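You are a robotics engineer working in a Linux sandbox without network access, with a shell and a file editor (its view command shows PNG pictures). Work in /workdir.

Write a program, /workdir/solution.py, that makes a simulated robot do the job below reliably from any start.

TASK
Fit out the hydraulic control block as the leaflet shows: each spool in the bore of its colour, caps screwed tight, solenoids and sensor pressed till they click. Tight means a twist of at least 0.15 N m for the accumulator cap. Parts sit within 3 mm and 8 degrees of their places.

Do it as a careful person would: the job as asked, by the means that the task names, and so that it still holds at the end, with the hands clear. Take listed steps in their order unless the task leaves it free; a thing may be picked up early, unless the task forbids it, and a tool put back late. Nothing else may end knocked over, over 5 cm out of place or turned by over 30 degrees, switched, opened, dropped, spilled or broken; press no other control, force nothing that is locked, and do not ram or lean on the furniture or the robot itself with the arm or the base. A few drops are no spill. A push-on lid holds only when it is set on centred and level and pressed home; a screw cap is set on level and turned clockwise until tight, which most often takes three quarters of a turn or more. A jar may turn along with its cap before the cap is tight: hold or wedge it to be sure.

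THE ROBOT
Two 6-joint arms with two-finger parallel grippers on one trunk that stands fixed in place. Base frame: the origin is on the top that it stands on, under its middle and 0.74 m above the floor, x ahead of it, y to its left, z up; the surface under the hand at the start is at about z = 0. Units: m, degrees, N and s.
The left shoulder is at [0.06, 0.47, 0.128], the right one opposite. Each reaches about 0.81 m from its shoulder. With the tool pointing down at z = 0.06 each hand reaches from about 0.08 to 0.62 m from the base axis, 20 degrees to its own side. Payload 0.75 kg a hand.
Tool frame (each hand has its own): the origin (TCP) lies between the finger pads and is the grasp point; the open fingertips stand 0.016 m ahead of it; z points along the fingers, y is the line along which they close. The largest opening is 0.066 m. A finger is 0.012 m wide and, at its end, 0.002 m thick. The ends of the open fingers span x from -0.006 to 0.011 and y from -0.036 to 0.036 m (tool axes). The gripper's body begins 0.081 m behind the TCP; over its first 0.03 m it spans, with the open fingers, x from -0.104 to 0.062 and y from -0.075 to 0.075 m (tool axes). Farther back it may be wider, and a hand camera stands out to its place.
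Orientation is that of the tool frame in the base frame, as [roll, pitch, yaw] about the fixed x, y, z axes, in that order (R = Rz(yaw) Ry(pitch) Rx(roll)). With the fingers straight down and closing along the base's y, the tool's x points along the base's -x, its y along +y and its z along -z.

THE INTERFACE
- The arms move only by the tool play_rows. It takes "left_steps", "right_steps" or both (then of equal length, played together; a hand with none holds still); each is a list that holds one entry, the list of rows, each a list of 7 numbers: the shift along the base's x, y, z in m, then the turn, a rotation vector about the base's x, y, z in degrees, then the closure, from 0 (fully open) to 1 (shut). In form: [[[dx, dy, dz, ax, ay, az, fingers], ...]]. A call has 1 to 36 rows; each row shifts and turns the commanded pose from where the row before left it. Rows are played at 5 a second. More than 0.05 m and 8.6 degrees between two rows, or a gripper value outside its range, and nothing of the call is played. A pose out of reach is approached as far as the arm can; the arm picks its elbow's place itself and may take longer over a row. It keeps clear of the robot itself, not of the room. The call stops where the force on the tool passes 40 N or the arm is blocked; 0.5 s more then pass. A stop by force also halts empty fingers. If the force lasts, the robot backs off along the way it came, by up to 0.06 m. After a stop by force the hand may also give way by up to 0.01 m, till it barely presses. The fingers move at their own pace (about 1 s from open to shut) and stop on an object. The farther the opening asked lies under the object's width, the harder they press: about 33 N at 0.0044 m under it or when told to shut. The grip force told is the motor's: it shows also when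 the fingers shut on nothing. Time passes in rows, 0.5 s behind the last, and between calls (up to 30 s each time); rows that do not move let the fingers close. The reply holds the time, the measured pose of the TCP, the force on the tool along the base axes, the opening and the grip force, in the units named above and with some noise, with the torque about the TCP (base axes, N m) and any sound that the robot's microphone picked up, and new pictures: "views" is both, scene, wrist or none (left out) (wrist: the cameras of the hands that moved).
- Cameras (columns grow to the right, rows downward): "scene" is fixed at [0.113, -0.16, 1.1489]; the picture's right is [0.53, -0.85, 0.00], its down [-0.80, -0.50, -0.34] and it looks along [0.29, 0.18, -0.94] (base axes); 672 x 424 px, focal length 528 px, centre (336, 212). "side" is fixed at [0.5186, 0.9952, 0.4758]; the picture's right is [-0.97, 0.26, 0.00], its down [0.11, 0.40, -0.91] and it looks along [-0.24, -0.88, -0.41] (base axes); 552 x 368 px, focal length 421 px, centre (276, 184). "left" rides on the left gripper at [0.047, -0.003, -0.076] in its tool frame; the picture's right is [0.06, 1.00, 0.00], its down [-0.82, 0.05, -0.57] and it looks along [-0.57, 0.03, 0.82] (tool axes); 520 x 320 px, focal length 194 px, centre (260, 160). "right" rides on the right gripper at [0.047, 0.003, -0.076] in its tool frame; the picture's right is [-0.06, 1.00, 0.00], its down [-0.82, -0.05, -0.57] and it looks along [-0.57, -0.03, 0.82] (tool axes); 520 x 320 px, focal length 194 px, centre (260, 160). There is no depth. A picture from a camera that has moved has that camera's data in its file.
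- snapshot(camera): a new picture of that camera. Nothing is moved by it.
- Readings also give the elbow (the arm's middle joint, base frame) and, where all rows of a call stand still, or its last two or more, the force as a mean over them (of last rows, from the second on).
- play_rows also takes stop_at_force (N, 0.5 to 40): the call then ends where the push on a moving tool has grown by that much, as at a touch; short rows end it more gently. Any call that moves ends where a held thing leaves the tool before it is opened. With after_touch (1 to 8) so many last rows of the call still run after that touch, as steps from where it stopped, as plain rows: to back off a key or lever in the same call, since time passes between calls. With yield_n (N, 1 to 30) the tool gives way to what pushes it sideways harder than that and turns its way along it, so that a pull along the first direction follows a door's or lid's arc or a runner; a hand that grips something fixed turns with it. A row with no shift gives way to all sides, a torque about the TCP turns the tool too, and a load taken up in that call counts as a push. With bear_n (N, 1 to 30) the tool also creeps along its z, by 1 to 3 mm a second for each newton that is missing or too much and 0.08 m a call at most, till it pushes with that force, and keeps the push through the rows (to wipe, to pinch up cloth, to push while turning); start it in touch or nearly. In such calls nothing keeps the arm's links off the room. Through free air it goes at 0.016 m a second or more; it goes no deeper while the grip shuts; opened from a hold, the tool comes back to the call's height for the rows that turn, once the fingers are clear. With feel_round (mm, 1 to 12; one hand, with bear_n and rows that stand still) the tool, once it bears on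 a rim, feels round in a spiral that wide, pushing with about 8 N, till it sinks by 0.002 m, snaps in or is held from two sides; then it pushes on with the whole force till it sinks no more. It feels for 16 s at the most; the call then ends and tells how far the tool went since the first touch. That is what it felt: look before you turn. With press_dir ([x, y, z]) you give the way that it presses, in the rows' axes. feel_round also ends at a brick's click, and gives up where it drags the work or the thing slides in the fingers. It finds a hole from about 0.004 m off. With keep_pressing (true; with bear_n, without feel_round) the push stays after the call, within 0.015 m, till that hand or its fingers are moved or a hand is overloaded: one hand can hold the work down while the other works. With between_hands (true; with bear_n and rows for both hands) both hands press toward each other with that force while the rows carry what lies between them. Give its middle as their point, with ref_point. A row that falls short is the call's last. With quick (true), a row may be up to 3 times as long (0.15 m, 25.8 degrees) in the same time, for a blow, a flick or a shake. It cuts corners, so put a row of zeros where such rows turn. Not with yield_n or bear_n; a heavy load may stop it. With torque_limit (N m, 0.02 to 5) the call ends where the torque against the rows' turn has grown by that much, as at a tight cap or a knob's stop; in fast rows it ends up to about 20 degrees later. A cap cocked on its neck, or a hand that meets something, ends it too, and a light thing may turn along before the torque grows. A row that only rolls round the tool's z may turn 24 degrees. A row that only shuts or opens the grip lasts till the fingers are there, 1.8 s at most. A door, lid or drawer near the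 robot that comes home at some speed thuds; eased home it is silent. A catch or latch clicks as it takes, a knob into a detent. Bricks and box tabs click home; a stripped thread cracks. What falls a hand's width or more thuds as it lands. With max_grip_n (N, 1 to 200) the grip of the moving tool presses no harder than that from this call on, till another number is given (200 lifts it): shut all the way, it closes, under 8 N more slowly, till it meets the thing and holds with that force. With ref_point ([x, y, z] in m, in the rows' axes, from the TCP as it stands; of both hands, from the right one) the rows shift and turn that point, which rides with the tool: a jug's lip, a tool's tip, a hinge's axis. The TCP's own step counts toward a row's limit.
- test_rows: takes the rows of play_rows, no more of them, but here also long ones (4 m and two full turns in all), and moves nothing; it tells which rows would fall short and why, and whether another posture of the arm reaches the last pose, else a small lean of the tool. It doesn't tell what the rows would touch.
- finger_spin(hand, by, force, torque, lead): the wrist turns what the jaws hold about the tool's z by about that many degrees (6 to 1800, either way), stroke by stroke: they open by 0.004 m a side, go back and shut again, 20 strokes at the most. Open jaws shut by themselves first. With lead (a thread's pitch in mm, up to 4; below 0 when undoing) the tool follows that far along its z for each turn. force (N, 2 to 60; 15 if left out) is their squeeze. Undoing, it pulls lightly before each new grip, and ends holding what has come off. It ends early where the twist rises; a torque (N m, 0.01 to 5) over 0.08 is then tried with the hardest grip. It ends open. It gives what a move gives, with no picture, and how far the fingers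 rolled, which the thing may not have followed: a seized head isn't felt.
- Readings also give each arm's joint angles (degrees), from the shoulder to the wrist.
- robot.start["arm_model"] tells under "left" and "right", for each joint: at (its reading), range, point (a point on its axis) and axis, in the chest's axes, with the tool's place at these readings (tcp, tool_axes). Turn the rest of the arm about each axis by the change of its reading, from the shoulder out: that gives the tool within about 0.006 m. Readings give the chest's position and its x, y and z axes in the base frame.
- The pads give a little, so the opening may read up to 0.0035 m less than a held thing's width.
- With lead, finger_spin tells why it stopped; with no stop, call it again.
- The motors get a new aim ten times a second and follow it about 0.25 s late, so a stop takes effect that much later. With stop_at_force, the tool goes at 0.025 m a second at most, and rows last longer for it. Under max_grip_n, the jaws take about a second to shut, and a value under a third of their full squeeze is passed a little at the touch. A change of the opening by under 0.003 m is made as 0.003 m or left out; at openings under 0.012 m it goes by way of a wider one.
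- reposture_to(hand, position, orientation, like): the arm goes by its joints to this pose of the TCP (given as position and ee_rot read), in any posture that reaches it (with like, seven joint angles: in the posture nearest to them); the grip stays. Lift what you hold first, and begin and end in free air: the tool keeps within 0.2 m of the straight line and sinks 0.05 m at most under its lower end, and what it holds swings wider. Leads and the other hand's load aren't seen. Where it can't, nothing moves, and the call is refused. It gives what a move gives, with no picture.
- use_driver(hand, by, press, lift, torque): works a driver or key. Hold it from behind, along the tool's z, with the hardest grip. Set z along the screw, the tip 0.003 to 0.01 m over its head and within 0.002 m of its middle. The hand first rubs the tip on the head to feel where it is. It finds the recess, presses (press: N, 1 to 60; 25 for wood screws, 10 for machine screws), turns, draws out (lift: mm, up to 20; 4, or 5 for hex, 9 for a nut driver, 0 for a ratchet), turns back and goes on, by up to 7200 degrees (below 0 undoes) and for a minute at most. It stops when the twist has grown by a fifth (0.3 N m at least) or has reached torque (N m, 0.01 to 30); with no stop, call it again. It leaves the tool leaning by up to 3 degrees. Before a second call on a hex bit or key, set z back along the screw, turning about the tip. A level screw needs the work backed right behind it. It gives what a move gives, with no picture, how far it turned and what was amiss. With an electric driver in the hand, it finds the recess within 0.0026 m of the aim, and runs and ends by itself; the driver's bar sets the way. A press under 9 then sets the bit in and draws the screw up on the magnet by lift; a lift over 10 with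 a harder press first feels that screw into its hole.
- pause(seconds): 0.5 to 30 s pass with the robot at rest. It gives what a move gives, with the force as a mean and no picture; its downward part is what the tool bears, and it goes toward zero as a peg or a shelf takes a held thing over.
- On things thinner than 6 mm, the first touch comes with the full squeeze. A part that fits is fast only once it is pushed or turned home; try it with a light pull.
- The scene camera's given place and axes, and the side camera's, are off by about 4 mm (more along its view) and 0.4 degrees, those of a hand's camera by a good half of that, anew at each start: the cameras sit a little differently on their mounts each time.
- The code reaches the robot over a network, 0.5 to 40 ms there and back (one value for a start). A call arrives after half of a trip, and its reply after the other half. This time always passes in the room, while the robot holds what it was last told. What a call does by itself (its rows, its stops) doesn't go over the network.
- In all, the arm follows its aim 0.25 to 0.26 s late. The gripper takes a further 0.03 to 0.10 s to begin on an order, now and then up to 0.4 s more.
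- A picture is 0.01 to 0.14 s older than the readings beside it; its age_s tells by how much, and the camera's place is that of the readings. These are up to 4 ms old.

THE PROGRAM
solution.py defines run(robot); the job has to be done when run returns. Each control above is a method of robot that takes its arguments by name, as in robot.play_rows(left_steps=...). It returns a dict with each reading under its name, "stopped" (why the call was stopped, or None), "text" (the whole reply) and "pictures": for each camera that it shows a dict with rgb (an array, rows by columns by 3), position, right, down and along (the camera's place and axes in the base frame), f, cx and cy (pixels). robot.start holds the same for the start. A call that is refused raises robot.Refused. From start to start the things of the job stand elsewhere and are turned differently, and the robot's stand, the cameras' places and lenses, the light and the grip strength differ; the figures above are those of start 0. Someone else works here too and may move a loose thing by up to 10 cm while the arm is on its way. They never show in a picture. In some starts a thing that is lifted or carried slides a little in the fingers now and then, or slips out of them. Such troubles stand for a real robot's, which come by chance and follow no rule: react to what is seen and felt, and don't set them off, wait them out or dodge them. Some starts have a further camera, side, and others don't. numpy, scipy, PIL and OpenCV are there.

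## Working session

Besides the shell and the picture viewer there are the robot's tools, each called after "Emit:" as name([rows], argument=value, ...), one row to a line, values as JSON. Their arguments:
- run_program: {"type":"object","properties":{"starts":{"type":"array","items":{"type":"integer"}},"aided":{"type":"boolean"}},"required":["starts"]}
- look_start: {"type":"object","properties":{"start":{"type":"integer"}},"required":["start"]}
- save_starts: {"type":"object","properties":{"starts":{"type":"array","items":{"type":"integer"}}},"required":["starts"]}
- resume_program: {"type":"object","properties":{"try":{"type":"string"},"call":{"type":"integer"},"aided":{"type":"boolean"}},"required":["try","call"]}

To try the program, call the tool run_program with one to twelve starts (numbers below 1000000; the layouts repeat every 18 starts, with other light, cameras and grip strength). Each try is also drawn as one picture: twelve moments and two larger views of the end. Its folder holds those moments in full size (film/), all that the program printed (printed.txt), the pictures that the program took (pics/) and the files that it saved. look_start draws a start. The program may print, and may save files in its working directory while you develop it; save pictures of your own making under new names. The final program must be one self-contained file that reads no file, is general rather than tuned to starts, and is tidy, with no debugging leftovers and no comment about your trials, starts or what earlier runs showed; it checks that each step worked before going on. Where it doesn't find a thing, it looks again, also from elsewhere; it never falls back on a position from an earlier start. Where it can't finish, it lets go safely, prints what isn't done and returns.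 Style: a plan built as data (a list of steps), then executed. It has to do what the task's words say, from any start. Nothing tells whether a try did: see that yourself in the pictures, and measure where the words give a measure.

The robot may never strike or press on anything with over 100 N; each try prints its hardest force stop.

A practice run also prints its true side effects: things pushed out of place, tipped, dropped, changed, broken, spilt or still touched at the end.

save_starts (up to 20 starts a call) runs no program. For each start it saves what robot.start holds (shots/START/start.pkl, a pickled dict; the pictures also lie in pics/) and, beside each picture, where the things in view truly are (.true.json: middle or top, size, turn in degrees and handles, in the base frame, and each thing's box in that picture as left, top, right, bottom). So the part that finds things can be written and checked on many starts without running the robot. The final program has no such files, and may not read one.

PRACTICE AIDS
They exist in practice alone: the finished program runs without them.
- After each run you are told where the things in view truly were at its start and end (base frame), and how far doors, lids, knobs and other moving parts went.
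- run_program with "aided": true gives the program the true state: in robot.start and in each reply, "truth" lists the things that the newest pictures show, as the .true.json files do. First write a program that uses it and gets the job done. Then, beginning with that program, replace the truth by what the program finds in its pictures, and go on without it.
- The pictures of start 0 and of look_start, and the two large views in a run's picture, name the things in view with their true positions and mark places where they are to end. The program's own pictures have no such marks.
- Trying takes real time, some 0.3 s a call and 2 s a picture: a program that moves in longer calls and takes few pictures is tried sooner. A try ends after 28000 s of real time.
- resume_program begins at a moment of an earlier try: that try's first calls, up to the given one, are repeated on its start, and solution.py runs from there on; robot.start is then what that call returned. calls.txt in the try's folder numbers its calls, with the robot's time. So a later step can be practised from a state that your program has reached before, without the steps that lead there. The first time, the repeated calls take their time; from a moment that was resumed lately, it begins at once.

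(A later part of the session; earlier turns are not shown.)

Emit:
run_program(starts=[114,115,116,117,118,119,120,121,122,123,124,125])

```text
start 114: the program ran to its end; ended at 2373 s after 1552 calls; force stops 0; side effects: none; picture: runs/036_start114/film.png
truly, at the start (base frame, m): valve spring middle [0.468, 0.416, 0.01], turned 159.0 degrees; red spool middle [0.336, 0.438, 0.017], turned 155.0 degrees; valve spring middle [0.503, 0.339, 0.01], turned -158.0 degrees; green spool middle [0.394, 0.504, 0.017], turned 171.0 degrees; valve spring middle [0.298, 0.432, 0.01], turned -179.0 degrees; blue spool middle [0.238, 0.458, 0.017], turned 137.0 degrees; valve spring middle [0.23, -0.027, 0.01], turned 43.0 degrees; gold spool middle [0.551, 0.238, 0.017], turned -23.0 degrees; accumulator spring middle [0.5, 0.233, 0.011], turned -11.0 degrees; accumulator piston middle [0.573, 0.009, 0.008], turned -67.0 degrees; accumulator spring middle [0.223, 0.337, 0.011], turned -165.0 degrees; accumulator piston middle [0.225, 0.176, 0.008], turned 140.0 degrees; oil strainer middle [0.559, -0.314, 0.018], turned 16.0 degrees; shift solenoid middle [0.469, -0.03, 0.014], turned 86.0 degrees; shift solenoid middle [0.526, -0.125, 0.014], turned -46.0 degrees; shift solenoid middle [0.316, -0.432, 0.014], turned -59.0 degrees
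truly, at the end (base frame, m): valve spring middle [0.407, -0.075, 0.023], turned -66.0 degrees; red spool middle [0.407, 0.075, 0.05], turned 33.0 degrees; valve spring middle [0.408, 0.075, 0.023], turned -114.0 degrees; green spool middle [0.407, 0.025, 0.05], turned 4.0 degrees; valve spring middle [0.407, 0.026, 0.023], turned -2.0 degrees; blue spool middle [0.407, -0.025, 0.05], turned -73.0 degrees; valve spring middle [0.408, -0.025, 0.023], turned 151.0 degrees; gold spool middle [0.407, -0.075, 0.05], turned -119.0 degrees; accumulator spring middle [0.351, -0.074, 0.041], turned 168.0 degrees; accumulator spring middle [0.351, 0.075, 0.041], turned -178.0 degrees; accumulator piston middle [0.353, 0.075, 0.06], turned 128.0 degrees; oil strainer middle [0.353, 0.025, 0.072], turned 97.0 degrees; shift solenoid middle [0.407, -0.025, 0.095], turned -179.0 degrees; shift solenoid middle [0.407, 0.025, 0.095], turned 156.0 degrees; shift solenoid middle [0.407, 0.075, 0.095], turned -151.0 degrees; shift solenoid middle [0.407, -0.075, 0.095], turned 159.0 degrees
The block is fitted out.

start 115: the program ran to its end; ended at 1946 s after 1081 calls; force stops 0; side effects: none; picture: runs/036_start115/film.png
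truly, at the start (base frame, m): valve spring middle [0.36, 0.499, 0.01], turned 127.0 degrees; red spool middle [0.375, 0.275, 0.017], turned -155.0 degrees; valve spring middle [0.268, 0.608, 0.01], turned -85.0 degrees; green spool middle [0.315, 0.458, 0.017], turned 116.0 degrees; valve spring middle [0.1, 0.307, 0.01], turned -167.0 degrees; blue spool middle [0.328, 0.239, 0.017], turned 69.0 degrees; valve spring middle [0.129, 0.233, 0.01], turned 30.0 degrees; gold spool middle [0.34, 0.277, 0.017], turned 165.0 degrees; accumulator spring middle [0.055, 0.14, 0.011], turned -120.0 degrees; accumulator piston middle [0.056, 0.223, 0.008], turned -13.0 degrees; accumulator spring middle [0.366, 0.385, 0.011], turned 108.0 degrees; accumulator piston middle [0.277, 0.283, 0.012], turned 100.0 degrees; oil strainer middle [0.08, 0.012, 0.018], turned 123.0 degrees; shift solenoid middle [0.393, -0.237, 0.014], turned 7.0 degrees; shift solenoid middle [0.438, -0.053, 0.014], turned -155.0 degrees; shift solenoid middle [0.23, -0.306, 0.014], turned -20.0 degrees
truly, at the end (base frame, m): valve spring middle [0.257, 0.225, 0.023], turned 69.0 degrees; red spool middle [0.257, 0.225, 0.05], turned -126.0 degrees; valve spring middle [0.256, 0.176, 0.023], turned -158.0 degrees; green spool middle [0.257, 0.175, 0.05], turned 77.0 degrees; valve spring middle [0.256, 0.124, 0.023], turned 126.0 degrees; blue spool middle [0.257, 0.125, 0.05], turned 50.0 degrees; valve spring middle [0.257, 0.075, 0.023], turned -124.0 degrees; gold spool middle [0.257, 0.075, 0.05], turned 150.0 degrees; accumulator spring middle [0.203, 0.075, 0.041], turned -153.0 degrees; accumulator piston middle [0.203, 0.075, 0.06], turned -119.0 degrees; accumulator spring middle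 [0.202, 0.227, 0.041], turned 94.0 degrees; accumulator piston middle [0.203, 0.225, 0.06], turned 133.0 degrees; oil strainer middle [0.203, 0.175, 0.072], turned 34.0 degrees; shift solenoid middle [0.257, 0.175, 0.095], turned 43.0 degrees; shift solenoid middle [0.257, 0.075, 0.095], turned -48.0 degrees; shift solenoid middle [0.257, 0.125, 0.095], turned -90.0 degrees
Trying again, because there is no free way for the right arm.
The block is fitted out.

start 116: the program ran to its end; ended at 2272 s after 1489 calls; force stops 0; side effects: none; picture: runs/036_start116/film.png
truly, at the start (base frame, m): valve spring middle [0.357, 0.34, 0.01], turned -83.0 degrees; red spool middle [0.231, -0.138, 0.017], turned 28.0 degrees; valve spring middle [0.424, 0.332, 0.01], turned 23.0 degrees; green spool middle [0.487, 0.054, 0.017], turned -138.0 degrees; valve spring middle [0.117, 0.078, 0.01], turned 15.0 degrees; blue spool middle [0.375, 0.385, 0.017], turned -84.0 degrees; valve spring middle [0.529, -0.028, 0.01], turned 40.0 degrees; gold spool middle [0.532, 0.033, 0.017], turned -166.0 degrees; accumulator spring middle [0.527, 0.2, 0.011], turned 59.0 degrees; accumulator piston middle [0.264, -0.032, 0.008], turned 11.0 degrees; accumulator spring middle [0.094, 0.129, 0.011], turned 120.0 degrees; accumulator piston middle [0.481, 0.011, 0.008], turned 16.0 degrees; oil strainer middle [0.213, 0.066, 0.018], turned -61.0 degrees; shift solenoid middle [0.348, -0.523, 0.014], turned 146.0 degrees; shift solenoid middle [0.301, -0.241, 0.014], turned -36.0 degrees; shift solenoid middle [0.256, -0.415, 0.014], turned -94.0 degrees
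truly, at the end (base frame, m): valve spring middle [0.407, -0.026, 0.023], turned 40.0 degrees; red spool middle [0.406, -0.025, 0.05], turned -97.0 degrees; valve spring middle [0.407, -0.176, 0.023], turned -52.0 degrees; green spool middle [0.406, -0.075, 0.05], turned -105.0 degrees; valve spring middle [0.407, -0.126, 0.023], turned 5.0 degrees; blue spool middle [0.406, -0.125, 0.05], turned 154.0 degrees; valve spring middle [0.407, -0.076, 0.023], turned 86.0 degrees; gold spool middle [0.407, -0.175, 0.05], turned -165.0 degrees; accumulator spring middle [0.352, -0.025, 0.041], turned 51.0 degrees; accumulator piston middle [0.352, -0.026, 0.06], turned -110.0 degrees; accumulator spring middle [0.351, -0.176, 0.041], turned 165.0 degrees; accumulator piston middle [0.353, -0.175, 0.06], turned 18.0 degrees; oil strainer middle [0.353, -0.075, 0.072], turned -12.0 degrees; shift solenoid middle [0.406, -0.175, 0.095], turned -32.0 degrees; shift solenoid middle [0.406, -0.125, 0.095], turned -40.0 degrees; shift solenoid middle [0.406, -0.075, 0.095], turned -62.0 degrees
The block is fitted out.

start 117: the program ran to its end; ended at 2947 s after 2259 calls; force stops 0; side effects: none; picture: runs/036_start117/film.png
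truly, at the start (base frame, m): valve spring middle [0.107, 0.34, 0.01], turned 31.0 degrees; red spool middle [0.446, 0.423, 0.017], turned 156.0 degrees; valve spring middle [0.465, 0.067, 0.01], turned -104.0 degrees; green spool middle [0.463, 0.196, 0.017], turned 81.0 degrees; valve spring middle [0.461, 0.028, 0.01], turned -97.0 degrees; blue spool middle [0.163, 0.038, 0.017], turned -142.0 degrees; valve spring middle [0.447, 0.159, 0.01], turned -100.0 degrees; gold spool middle [0.224, 0.059, 0.017], turned -55.0 degrees; accumulator spring middle [0.518, 0.353, 0.011], turned -142.0 degrees; accumulator piston middle [0.183, -0.026, 0.008], turned 27.0 degrees; accumulator spring middle [0.27, 0.441, 0.011], turned 164.0 degrees; accumulator piston middle [0.076, 0.158, 0.008], turned -172.0 degrees; oil strainer middle [0.262, -0.506, 0.018], turned -142.0 degrees; shift solenoid middle [0.193, -0.098, 0.014], turned -53.0 degrees; shift solenoid middle [0.466, -0.146, 0.014], turned 28.0 degrees; shift solenoid middle [0.211, -0.238, 0.018], turned -176.0 degrees
truly, at the end (base frame, m): valve spring middle [0.356, 0.025, 0.023], turned 136.0 degrees; red spool middle [0.357, 0.025, 0.05], turned -157.0 degrees; valve spring middle [0.357, -0.125, 0.023], turned -48.0 degrees; green spool middle [0.357, -0.025, 0.05], turned -41.0 degrees; valve spring middle [0.357, -0.075, 0.023], turned -31.0 degrees; blue spool middle [0.356, -0.075, 0.05], turned -103.0 degrees; gold spool middle [0.357, -0.125, 0.05], turned 3.0 degrees; accumulator spring middle [0.303, 0.025, 0.041], turned 104.0 degrees; accumulator piston middle [0.303, 0.025, 0.06], turned -107.0 degrees; accumulator spring middle [0.303, -0.124, 0.041], turned -92.0 degrees; accumulator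 piston middle [0.302, -0.125, 0.06], turned -115.0 degrees; oil strainer middle [0.302, -0.025, 0.072], turned -136.0 degrees; shift solenoid middle [0.357, -0.075, 0.095], turned -41.0 degrees; shift solenoid middle [0.357, -0.125, 0.095], turned -12.0 degrees; shift solenoid middle [0.357, 0.025, 0.095], turned -63.0 degrees; shift solenoid middle [0.357, -0.025, 0.095], turned -40.0 degrees
Trying again, because the right arm was stopped in row 6 (right hand): the held thing left the tool; the commanded pose is now the measured one.
Trying again, because the right arm was stopped in row 7 (right hand): the held thing left the tool; the commanded pose is now the measured one.
The block is fitted out.

start 118: the program ran to its end; ended at 1958 s after 1587 calls; force stops 0; side effects: none; picture: runs/036_start118/film.png
truly, at the start (base frame, m): valve spring middle [0.377, 0.425, 0.01], turned 43.0 degrees; red spool middle [0.429, 0.608, 0.017], turned 105.0 degrees; valve spring middle [0.121, 0.587, 0.01], turned 86.0 degrees; green spool middle [0.242, 0.561, 0.017], turned -54.0 degrees; valve spring middle [0.326, 0.465, 0.016], turned 99.0 degrees; blue spool middle [0.177, 0.583, 0.017], turned -57.0 degrees; valve spring middle [0.128, 0.174, 0.01], turned -171.0 degrees; gold spool middle [0.26, 0.307, 0.017], turned -121.0 degrees; accumulator spring middle [0.415, 0.298, 0.011], turned 19.0 degrees; accumulator piston middle [0.406, 0.377, 0.008], turned -5.0 degrees; accumulator spring middle [0.387, 0.182, 0.011], turned -7.0 degrees; accumulator piston middle [0.173, 0.241, 0.008], turned -19.0 degrees; oil strainer middle [0.422, 0.032, 0.018], turned 99.0 degrees; shift solenoid middle [0.359, -0.286, 0.014], turned -96.0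 degrees; shift solenoid middle [0.079, 0.082, 0.014], turned 119.0 degrees; shift solenoid middle [0.5, -0.073, 0.014], turned -70.0 degrees
truly, at the end (base frame, m): valve spring middle [0.307, 0.175, 0.023], turned -30.0 degrees; red spool middle [0.307, 0.225, 0.05], turned 40.0 degrees; valve spring middle [0.308, 0.225, 0.023], turned -3.0 degrees; green spool middle [0.307, 0.175, 0.05], turned -164.0 degrees; valve spring middle [0.307, 0.075, 0.023], turned 102.0 degrees; blue spool middle [0.307, 0.125, 0.05], turned -146.0 degrees; valve spring middle [0.306, 0.125, 0.023], turned 150.0 degrees; gold spool middle [0.307, 0.075, 0.05], turned -85.0 degrees; accumulator spring middle [0.252, 0.075, 0.041], turned 39.0 degrees; accumulator piston middle [0.253, 0.075, 0.06], turned -3.0 degrees; accumulator spring middle [0.253, 0.226, 0.041], turned 19.0 degrees; accumulator piston middle [0.253, 0.225, 0.06], turned 25.0 degrees; oil strainer middle [0.253, 0.175, 0.072], turned -45.0 degrees; shift solenoid middle [0.307, 0.225, 0.095], turned 68.0 degrees; shift solenoid middle [0.307, 0.075, 0.095], turned -121.0 degrees; shift solenoid middle [0.307, 0.125, 0.095], turned -130.0 degrees
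The block is fitted out.

start 119: the program ran to its end; ended at 1883 s after 1455 calls; force stops 0; side effects: none; picture: runs/036_start119/film.png
truly, at the start (base frame, m): valve spring middle [0.316, 0.494, 0.01], turned 71.0 degrees; red spool middle [0.223, 0.152, 0.017], turned -139.0 degrees; valve spring middle [0.506, 0.106, 0.01], turned -158.0 degrees; green spool middle [0.189, 0.22, 0.017], turned 128.0 degrees; valve spring middle [0.113, 0.286, 0.01], turned -179.0 degrees; blue spool middle [0.472, 0.23, 0.017], turned -175.0 degrees; valve spring middle [0.24, 0.453, 0.01], turned 162.0 degrees; gold spool middle [0.245, 0.038, 0.017], turned 48.0 degrees; accumulator spring middle [0.546, 0.246, 0.011], turned 155.0 degrees; accumulator piston middle [0.554, 0.326, 0.008], turned -29.0 degrees; accumulator spring middle [0.236, 0.1, 0.011], turned -52.0 degrees; accumulator piston middle [0.505, 0.369, 0.008], turned 131.0 degrees; oil strainer middle [0.565, -0.22, 0.018], turned -35.0 degrees; shift solenoid middle [0.195, 0.029, 0.014], turned 87.0 degrees; shift solenoid middle [0.11, -0.186, 0.014], turned 135.0 degrees; shift solenoid middle [0.582, -0.305, 0.014], turned -147.0 degrees
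truly, at the end (base frame, m): valve spring middle [0.406, -0.025, 0.023], turned 165.0 degrees; red spool middle [0.407, 0.075, 0.05], turned -39.0 degrees; valve spring middle [0.406, -0.076, 0.023], turned -112.0 degrees; green spool middle [0.407, 0.025, 0.05], turned -99.0 degrees; valve spring middle [0.407, 0.025, 0.023], turned -53.0 degrees; blue spool middle [0.407, -0.025, 0.05], turned -57.0 degrees; valve spring middle [0.406, 0.075, 0.023], turned -158.0 degrees; gold spool middle [0.407, -0.075, 0.05], turned 10.0 degrees; accumulator spring middle [0.354, -0.075, 0.041], turned 158.0 degrees; accumulator piston middle [0.352, -0.075, 0.06], turned 21.0 degrees; accumulator spring middle [0.351, 0.075, 0.041], turned 7.0 degrees; accumulator piston middle [0.353, 0.075, 0.06], turned 118.0 degrees; oil strainer middle [0.352, 0.025, 0.072], turned 120.0 degrees; shift solenoid middle [0.407, 0.075, 0.095], turned 38.0 degrees; shift solenoid middle [0.406, -0.075, 0.095], turned -17.0 degrees; shift solenoid middle [0.407, 0.025, 0.095], turned -68.0 degrees
Trying again, because the left arm was stopped in row 7 (left hand): the held thing left the tool; the commanded pose is now the measured one.
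The block is fitted out.

start 120: the program ran to its end; ended at 2232 s after 1911 calls; force stops 0; side effects: none; picture: runs/036_start120/film.png
truly, at the start (base frame, m): valve spring middle [0.081, 0.017, 0.01], turned -15.0 degrees; red spool middle [0.422, 0.147, 0.017], turned -62.0 degrees; valve spring middle [0.44, 0.39, 0.01], turned 97.0 degrees; green spool middle [0.467, 0.069, 0.017], turned 128.0 degrees; valve spring middle [0.431, 0.087, 0.01], turned 146.0 degrees; blue spool middle [0.247, -0.139, 0.017], turned 113.0 degrees; valve spring middle [0.215, 0.391, 0.01], turned 58.0 degrees; gold spool middle [0.471, 0.022, 0.017], turned 155.0 degrees; accumulator spring middle [0.48, 0.202, 0.011], turned 96.0 degrees; accumulator piston middle [0.124, 0.089, 0.008], turned 162.0 degrees; accumulator spring middle [0.439, -0.018, 0.011], turned 36.0 degrees; accumulator piston middle [0.477, 0.302, 0.008], turned 126.0 degrees; oil strainer middle [0.454, -0.068, 0.018], turned 143.0 degrees; shift solenoid middle [0.169, -0.076, 0.014], turned -65.0 degrees; shift solenoid middle [0.453, -0.172, 0.014], turned -92.0 degrees; shift solenoid middle [0.345, -0.468, 0.014], turned 14.0 degrees
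truly, at the end (base frame, m): green spool middle [0.356, -0.025, 0.05], turned -135.0 degrees; blue spool middle [0.357, -0.075, 0.05], turned -27.0 degrees; valve spring middle [0.356, -0.025, 0.023], turned 154.0 degrees; gold spool middle [0.356, -0.125, 0.05], turned -126.0 degrees; accumulator spring middle [0.301, 0.026, 0.041], turned 48.0 degrees; accumulator piston middle [0.303, -0.125, 0.06], turned -98.0 degrees; accumulator spring middle [0.301, -0.126, 0.041], turned 169.0 degrees; accumulator piston middle [0.303, 0.025, 0.06], turned 146.0 degrees; oil strainer middle [0.302, -0.025, 0.072], turned -176.0 degrees; shift solenoid middle [0.357, -0.025, 0.095], turned -40.0 degrees; shift solenoid middle [0.357, 0.025, 0.095], turned -50.0 degrees; shift solenoid middle [0.357, -0.125, 0.095], turned 1.0 degrees; shift solenoid middle [0.357, -0.075, 0.095], turned -9.0 degrees; accumulator cap middle [0.303, 0.025, 0.08], turned 88.0 degrees; accumulator cap middle [0.303, -0.125, 0.08], turned 137.0 degrees; temperature sensor middle [0.303, -0.075, 0.083], turned -102.0 degrees
The block is fitted out.

start 121: the program ran to its end; ended at 2137 s after 1631 calls; force stops 0; side effects: none; picture: runs/036_start121/film.png
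truly, at the start (base frame, m): valve spring middle [0.126, 0.193, 0.01], turned 110.0 degrees; red spool middle [0.189, 0.187, 0.017], turned -136.0 degrees; valve spring middle [0.513, 0.357, 0.01], turned -154.0 degrees; green spool middle [0.218, 0.27, 0.017], turned 7.0 degrees; valve spring middle [0.278, 0.21, 0.01], turned -92.0 degrees; blue spool middle [0.184, 0.42, 0.017], turned -20.0 degrees; valve spring middle [0.267, 0.254, 0.01], turned 25.0 degrees; gold spool middle [0.223, 0.439, 0.017], turned -117.0 degrees; accumulator spring middle [0.502, 0.292, 0.011], turned -160.0 degrees; accumulator piston middle [0.492, 0.226, 0.008], turned 163.0 degrees; accumulator spring middle [0.268, 0.15, 0.011], turned 177.0 degrees; accumulator piston middle [0.303, 0.561, 0.008], turned -14.0 degrees; oil strainer middle [0.53, -0.329, 0.018], turned -164.0 degrees; shift solenoid middle [0.507, 0.168, 0.014], turned 0.0 degrees; shift solenoid middle [0.567, -0.144, 0.014], turned -5.0 degrees; shift solenoid middle [0.216, 0.023, 0.014], turned 175.0 degrees
truly, at the end (base frame, m): valve spring middle [0.406, 0.176, 0.023], turned 104.0 degrees; red spool middle [0.407, 0.175, 0.05], turned -113.0 degrees; green spool middle [0.407, 0.125, 0.05], turned 10.0 degrees; valve spring middle [0.406, 0.025, 0.023], turned -148.0 degrees; blue spool middle [0.406, 0.075, 0.05], turned -129.0 degrees; valve spring middle [0.407, 0.076, 0.023], turned -48.0 degrees; gold spool middle [0.406, 0.025, 0.05], turned 73.0 degrees; accumulator spring middle [0.353, 0.024, 0.041], turned 106.0 degrees; accumulator piston middle [0.353, 0.025, 0.06], turned -8.0 degrees; oil strainer middle [0.353, 0.125, 0.072], turned -102.0 degrees; shift solenoid middle [0.406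, 0.025, 0.095], turned 31.0 degrees; shift solenoid middle [0.407, 0.125, 0.095], turned -130.0 degrees; shift solenoid middle [0.407, 0.175, 0.095], turned -134.0 degrees; shift solenoid middle [0.407, 0.075, 0.095], turned -118.0 degrees; accumulator cap middle [0.353, 0.175, 0.08], turned 86.0 degrees; accumulator cap middle [0.352, 0.025, 0.08], turned -37.0 degrees
The block is fitted out.

start 122: the program ran to its end; ended at 2259 s after 2234 calls; force stops 0; side effects: none; picture: runs/036_start122/film.png
truly, at the start (base frame, m): valve spring middle [0.176, 0.348, 0.01], turned -143.0 degrees; red spool middle [0.154, 0.088, 0.017], turned 39.0 degrees; valve spring middle [0.508, 0.226, 0.01], turned -30.0 degrees; green spool middle [0.208, 0.139, 0.017], turned -159.0 degrees; valve spring middle [0.192, -0.037, 0.01], turned 171.0 degrees; blue spool middle [0.467, 0.155, 0.017], turned -90.0 degrees; valve spring middle [0.36, 0.401, 0.01], turned 45.0 degrees; gold spool middle [0.108, 0.246, 0.017], turned 112.0 degrees; accumulator spring middle [0.499, 0.047, 0.011], turned 60.0 degrees; accumulator piston middle [0.08, 0.076, 0.008], turned 108.0 degrees; accumulator spring middle [0.46, 0.211, 0.011], turned -31.0 degrees; accumulator piston middle [0.465, -0.002, 0.008], turned 118.0 degrees; oil strainer middle [0.443, -0.152, 0.018], turned -95.0 degrees; shift solenoid middle [0.229, -0.102, 0.014], turned 46.0 degrees; shift solenoid middle [0.336, -0.201, 0.014], turned 156.0 degrees; shift solenoid middle [0.301, -0.485, 0.014], turned -158.0 degrees
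truly, at the end (base frame, m): valve spring middle [0.356, 0.025, 0.023], turned -56.0 degrees; red spool middle [0.357, 0.026, 0.05], turned 62.0 degrees; valve spring middle [0.356, -0.125, 0.023], turned 26.0 degrees; green spool middle [0.357, -0.024, 0.05], turned -136.0 degrees; valve spring middle [0.356, -0.025, 0.023], turned -84.0 degrees; blue spool middle [0.357, -0.075, 0.05], turned -42.0 degrees; valve spring middle [0.357, -0.075, 0.023], turned 141.0 degrees; gold spool middle [0.357, -0.125, 0.05], turned 81.0 degrees; accumulator spring middle [0.303, -0.124, 0.041], turned -177.0 degrees; accumulator piston middle [0.303, -0.125, 0.06], turned -154.0 degrees; accumulator spring middle [0.302, 0.027, 0.041], turned -1.0 degrees; accumulator piston middle [0.303, 0.025, 0.06], turned 42.0 degrees; oil strainer middle [0.302, -0.025, 0.072], turned -4.0 degrees; shift solenoid middle [0.356, 0.025, 0.095], turned 8.0 degrees; shift solenoid middle [0.357, -0.075, 0.095], turned -74.0 degrees; shift solenoid middle [0.357, -0.125, 0.095], turned -76.0 degrees
The block is fitted out.

start 123: the program ran to its end; ended at 1825 s after 1179 calls; force stops 0; side effects: none; picture: runs/036_start123/film.png
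truly, at the start (base frame, m): valve spring middle [0.477, 0.231, 0.01], turned 107.0 degrees; red spool middle [0.115, 0.224, 0.017], turned -7.0 degrees; green spool middle [0.183, 0.072, 0.017], turned -52.0 degrees; valve spring middle [0.176, 0.002, 0.01], turned 153.0 degrees; blue spool middle [0.188, 0.208, 0.017], turned 57.0 degrees; valve spring middle [0.447, 0.04, 0.01], turned 121.0 degrees; gold spool middle [0.415, 0.155, 0.017], turned -73.0 degrees; accumulator spring middle [0.509, -0.081, 0.011], turned 4.0 degrees; accumulator piston middle [0.474, 0.316, 0.008], turned -85.0 degrees; accumulator spring middle [0.143, 0.173, 0.011], turned 90.0 degrees; accumulator piston middle [0.495, 0.035, 0.008], turned 32.0 degrees; oil strainer middle [0.44, -0.153, 0.018], turned -172.0 degrees; shift solenoid middle [0.437, -0.392, 0.014], turned 30.0 degrees; shift solenoid middle [0.523, -0.209, 0.014], turned -77.0 degrees; shift solenoid middle [0.492, -0.034, 0.014], turned -173.0 degrees; shift solenoid middle [0.452, -0.236, 0.014], turned 177.0 degrees
truly, at the end (base frame, m): red spool middle [0.357, 0.025, 0.05], turned 82.0 degrees; valve spring middle [0.357, -0.125, 0.023], turned 175.0 degrees; green spool middle [0.357, -0.025, 0.05], turned 16.0 degrees; valve spring middle [0.356, -0.026, 0.023], turned -176.0 degrees; blue spool middle [0.357, -0.075, 0.05], turned -178.0 degrees; gold spool middle [0.356, -0.125, 0.05], turned -47.0 degrees; accumulator spring middle [0.302, -0.125, 0.041], turned 147.0 degrees; accumulator piston middle [0.303, 0.025, 0.06], turned -68.0 degrees; accumulator spring middle [0.301, 0.026, 0.041], turned 102.0 degrees; oil strainer middle [0.303, -0.025, 0.072], turned 146.0 degrees; shift solenoid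 middle [0.357, -0.075, 0.095], turned -28.0 degrees; shift solenoid middle [0.357, 0.025, 0.095], turned -66.0 degrees; shift solenoid middle [0.356, -0.125, 0.095], turned -20.0 degrees; shift solenoid middle [0.357, -0.025, 0.095], turned -36.0 degrees; accumulator cap middle [0.303, 0.025, 0.079], turned 58.0 degrees; accumulator cap middle [0.302, -0.125, 0.08], turned 74.0 degrees
The block is fitted out.

start 124: the program ran to its end; ended at 1862 s after 1064 calls; force stops 0; side effects: none; picture: runs/036_start124/film.png
truly, at the start (base frame, m): valve spring middle [0.511, 0.148, 0.01], turned 74.0 degrees; red spool middle [0.538, -0.034, 0.017], turned 64.0 degrees; valve spring middle [0.174, 0.088, 0.01], turned -146.0 degrees; green spool middle [0.205, 0.051, 0.017], turned 9.0 degrees; valve spring middle [0.108, 0.02, 0.01], turned -70.0 degrees; blue spool middle [0.499, -0.167, 0.017], turned -143.0 degrees; valve spring middle [0.485, -0.095, 0.01], turned 100.0 degrees; gold spool middle [0.502, -0.007, 0.017], turned 104.0 degrees; accumulator spring middle [0.339, 0.395, 0.011], turned 23.0 degrees; accumulator piston middle [0.204, -0.025, 0.008], turned -2.0 degrees; accumulator spring middle [0.185, -0.086, 0.011], turned -34.0 degrees; accumulator piston middle [0.533, 0.051, 0.008], turned -11.0 degrees; oil strainer middle [0.259, -0.226, 0.018], turned 26.0 degrees; shift solenoid middle [0.479, -0.473, 0.017], turned 21.0 degrees; shift solenoid middle [0.441, -0.539, 0.014], turned -58.0 degrees; shift solenoid middle [0.187, -0.339, 0.014], turned -50.0 degrees
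truly, at the end (base frame, m): valve spring middle [0.407, -0.175, 0.023], turned -39.0 degrees; red spool middle [0.406, -0.025, 0.05], turned 107.0 degrees; valve spring middle [0.407, -0.076, 0.023], turned -157.0 degrees; green spool middle [0.407, -0.075, 0.05], turned -19.0 degrees; blue spool middle [0.407, -0.125, 0.05], turned -74.0 degrees; valve spring middle [0.406, -0.025, 0.023], turned 95.0 degrees; gold spool middle [0.407, -0.175, 0.05], turned -114.0 degrees; accumulator piston middle [0.353, -0.025, 0.06], turned -86.0 degrees; accumulator spring middle [0.351, -0.026, 0.041], turned -127.0 degrees; accumulator piston middle [0.353, -0.175, 0.06], turned -84.0 degrees; oil strainer middle [0.353, -0.075, 0.072], turned 5.0 degrees; shift solenoid middle [0.407, -0.175, 0.095], turned -42.0 degrees; shift solenoid middle [0.406, -0.025, 0.095], turned 159.0 degrees; shift solenoid middle [0.407, -0.125, 0.095], turned -20.0 degrees; shift solenoid middle [0.407, -0.075, 0.095], turned -41.0 degrees; accumulator cap middle [0.352, -0.025, 0.08], turned -50.0 degrees
The block is fitted out.

start 125: the program ran to its end; ended at 3115 s after 1741 calls; force stops 0; side effects: none; picture: runs/036_start125/film.png
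truly, at the start (base frame, m): valve spring middle [0.284, 0.133, 0.01], turned 65.0 degrees; red spool middle [0.244, -0.017, 0.017], turned 66.0 degrees; valve spring middle [0.405, 0.513, 0.01], turned -121.0 degrees; green spool middle [0.372, 0.137, 0.017], turned -32.0 degrees; valve spring middle [0.549, -0.005, 0.01], turned -167.0 degrees; blue spool middle [0.554, 0.065, 0.017], turned -152.0 degrees; valve spring middle [0.51, 0.066, 0.01], turned 135.0 degrees; gold spool middle [0.17, 0.232, 0.017], turned 31.0 degrees; accumulator spring middle [0.219, 0.203, 0.011], turned -168.0 degrees; accumulator piston middle [0.18, 0.277, 0.008], turned -136.0 degrees; accumulator spring middle [0.494, 0.228, 0.011], turned 10.0 degrees; accumulator piston middle [0.56, 0.228, 0.008], turned 3.0 degrees; oil strainer middle [0.225, -0.184, 0.018], turned 121.0 degrees; shift solenoid middle [0.488, -0.266, 0.014], turned -162.0 degrees; shift solenoid middle [0.473, -0.359, 0.014], turned -14.0 degrees; shift solenoid middle [0.533, -0.192, 0.014], turned 166.0 degrees
truly, at the end (base frame, m): valve spring middle [0.407, 0.025, 0.023], turned 19.0 degrees; red spool middle [0.407, 0.075, 0.05], turned 40.0 degrees; valve spring middle [0.407, -0.026, 0.023], turned 122.0 degrees; blue spool middle [0.407, -0.025, 0.05], turned -90.0 degrees; valve spring middle [0.408, -0.074, 0.023], turned 165.0 degrees; gold spool middle [0.407, -0.075, 0.05], turned -105.0 degrees; accumulator spring middle [0.354, -0.074, 0.041], turned 46.0 degrees; accumulator piston middle [0.353, 0.075, 0.06], turned -124.0 degrees; accumulator spring middle [0.351, 0.075, 0.041], turned -18.0 degrees; accumulator piston middle [0.353, -0.075, 0.06], turned -164.0 degrees; oil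 strainer middle [0.353, 0.025, 0.072], turned -112.0 degrees; shift solenoid middle [0.407, 0.075, 0.095], turned -67.0 degrees; shift solenoid middle [0.407, -0.075, 0.095], turned -179.0 degrees; shift solenoid middle [0.407, 0.025, 0.095], turned -125.0 degrees; shift solenoid middle [0.407, -0.025, 0.095], turned 136.0 degrees; accumulator cap middle [0.353, 0.075, 0.08], turned 26.0 degrees
Trying again, because the solenoid didn't go into its bore.
Trying again, because the right arm was stopped in row 7 (right hand): the held thing left the tool; the commanded pose is now the measured one.
Trying again, because the right arm was stopped in row 30 (right hand): the held thing left the tool; the commanded pose is now the measured one.
Trying again, because the solenoid didn't go into its bore.
Trying again, because the left arm was stopped in row 7 (left hand): the held thing left the tool; the commanded pose is now the measured one.
The block is fitted out.
```

```bash
cd /workdir && cmp solution.py final_r9.py && ls runs/036_start114 runs/036_start114/film && for s in 114 115 116 117 118 119 120 121 122 123 124 125; do echo "== $s"; cat runs/036_start$s/printed.txt; done; head -5 runs/036_start114/calls.txt; cat mont.py; python3 -c "
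from PIL import Image
print(Image.open('runs/036_start114/film.png').size)"
```

```text
runs/036_start114:
calls.txt
film
film.png
pics
printed.txt
solution.py

runs/036_start114/film:
00_0s.png
01_49s.png
02_118s.png
03_193s.png
04_351s.png
05_543s.png
06_833s.png
07_1029s.png
08_1265s.png
09_1564s.png
10_2029s.png
11_2373s.png
== 114
The block is fitted out.
== 115
Trying again, because there is no free way for the right arm.
The block is fitted out.
== 116
The block is fitted out.
== 117
Trying again, because the right arm was stopped in row 6 (right hand): the held thing left the tool; the commanded pose is now the measured one.
Trying again, because the right arm was stopped in row 7 (right hand): the held thing left the tool; the commanded pose is now the measured one.
The block is fitted out.
== 118
The block is fitted out.
== 119
Trying again, because the left arm was stopped in row 7 (left hand): the held thing left the tool; the commanded pose is now the measured one.
The block is fitted out.
== 120
The block is fitted out.
== 121
The block is fitted out.
== 122
The block is fitted out.
== 123
The block is fitted out.
== 124
The block is fitted out.
== 125
Trying again, because the solenoid didn't go into its bore.
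Trying again, because the right arm was stopped in row 7 (right hand): the held thing left the tool; the commanded pose is now the measured one.
Trying again, because the right arm was stopped in row 30 (right hand): the held thing left the tool; the commanded pose is now the measured one.
Trying again, because the solenoid didn't go into its bore.
Trying again, because the left arm was stopped in row 7 (left hand): the held thing left the tool; the commanded pose is now the measured one.
The block is fitted out.
1 0.8 s reposture_to
2 4.9 s play_rows
3 5.6 s reposture_to
4 10.4 s play_rows
5 10.4 s snapshot
from PIL import Image
import numpy as np
def mont(ims,cols,path='v/a.png',scale=1):
    ims=[Image.fromarray(i) if isinstance(i,np.ndarray) else (Image.open(i) if isinstance(i,str) else i) for i in ims]
    if scale!=1: ims=[i.resize((int(i.width*scale),int(i.height*scale)),Image.BICUBIC) for i in ims]
    w=max(i.width for i in ims);h=max(i.height for i in ims)
    W=Image.new('RGB',(w*cols,h*((len(ims)+cols-1)//cols)))
    for k,i in enumerate(ims): W.paste(i,(w*(k%cols),h*(k//cols)))
    W.save(path)
(1280, 1000)
```

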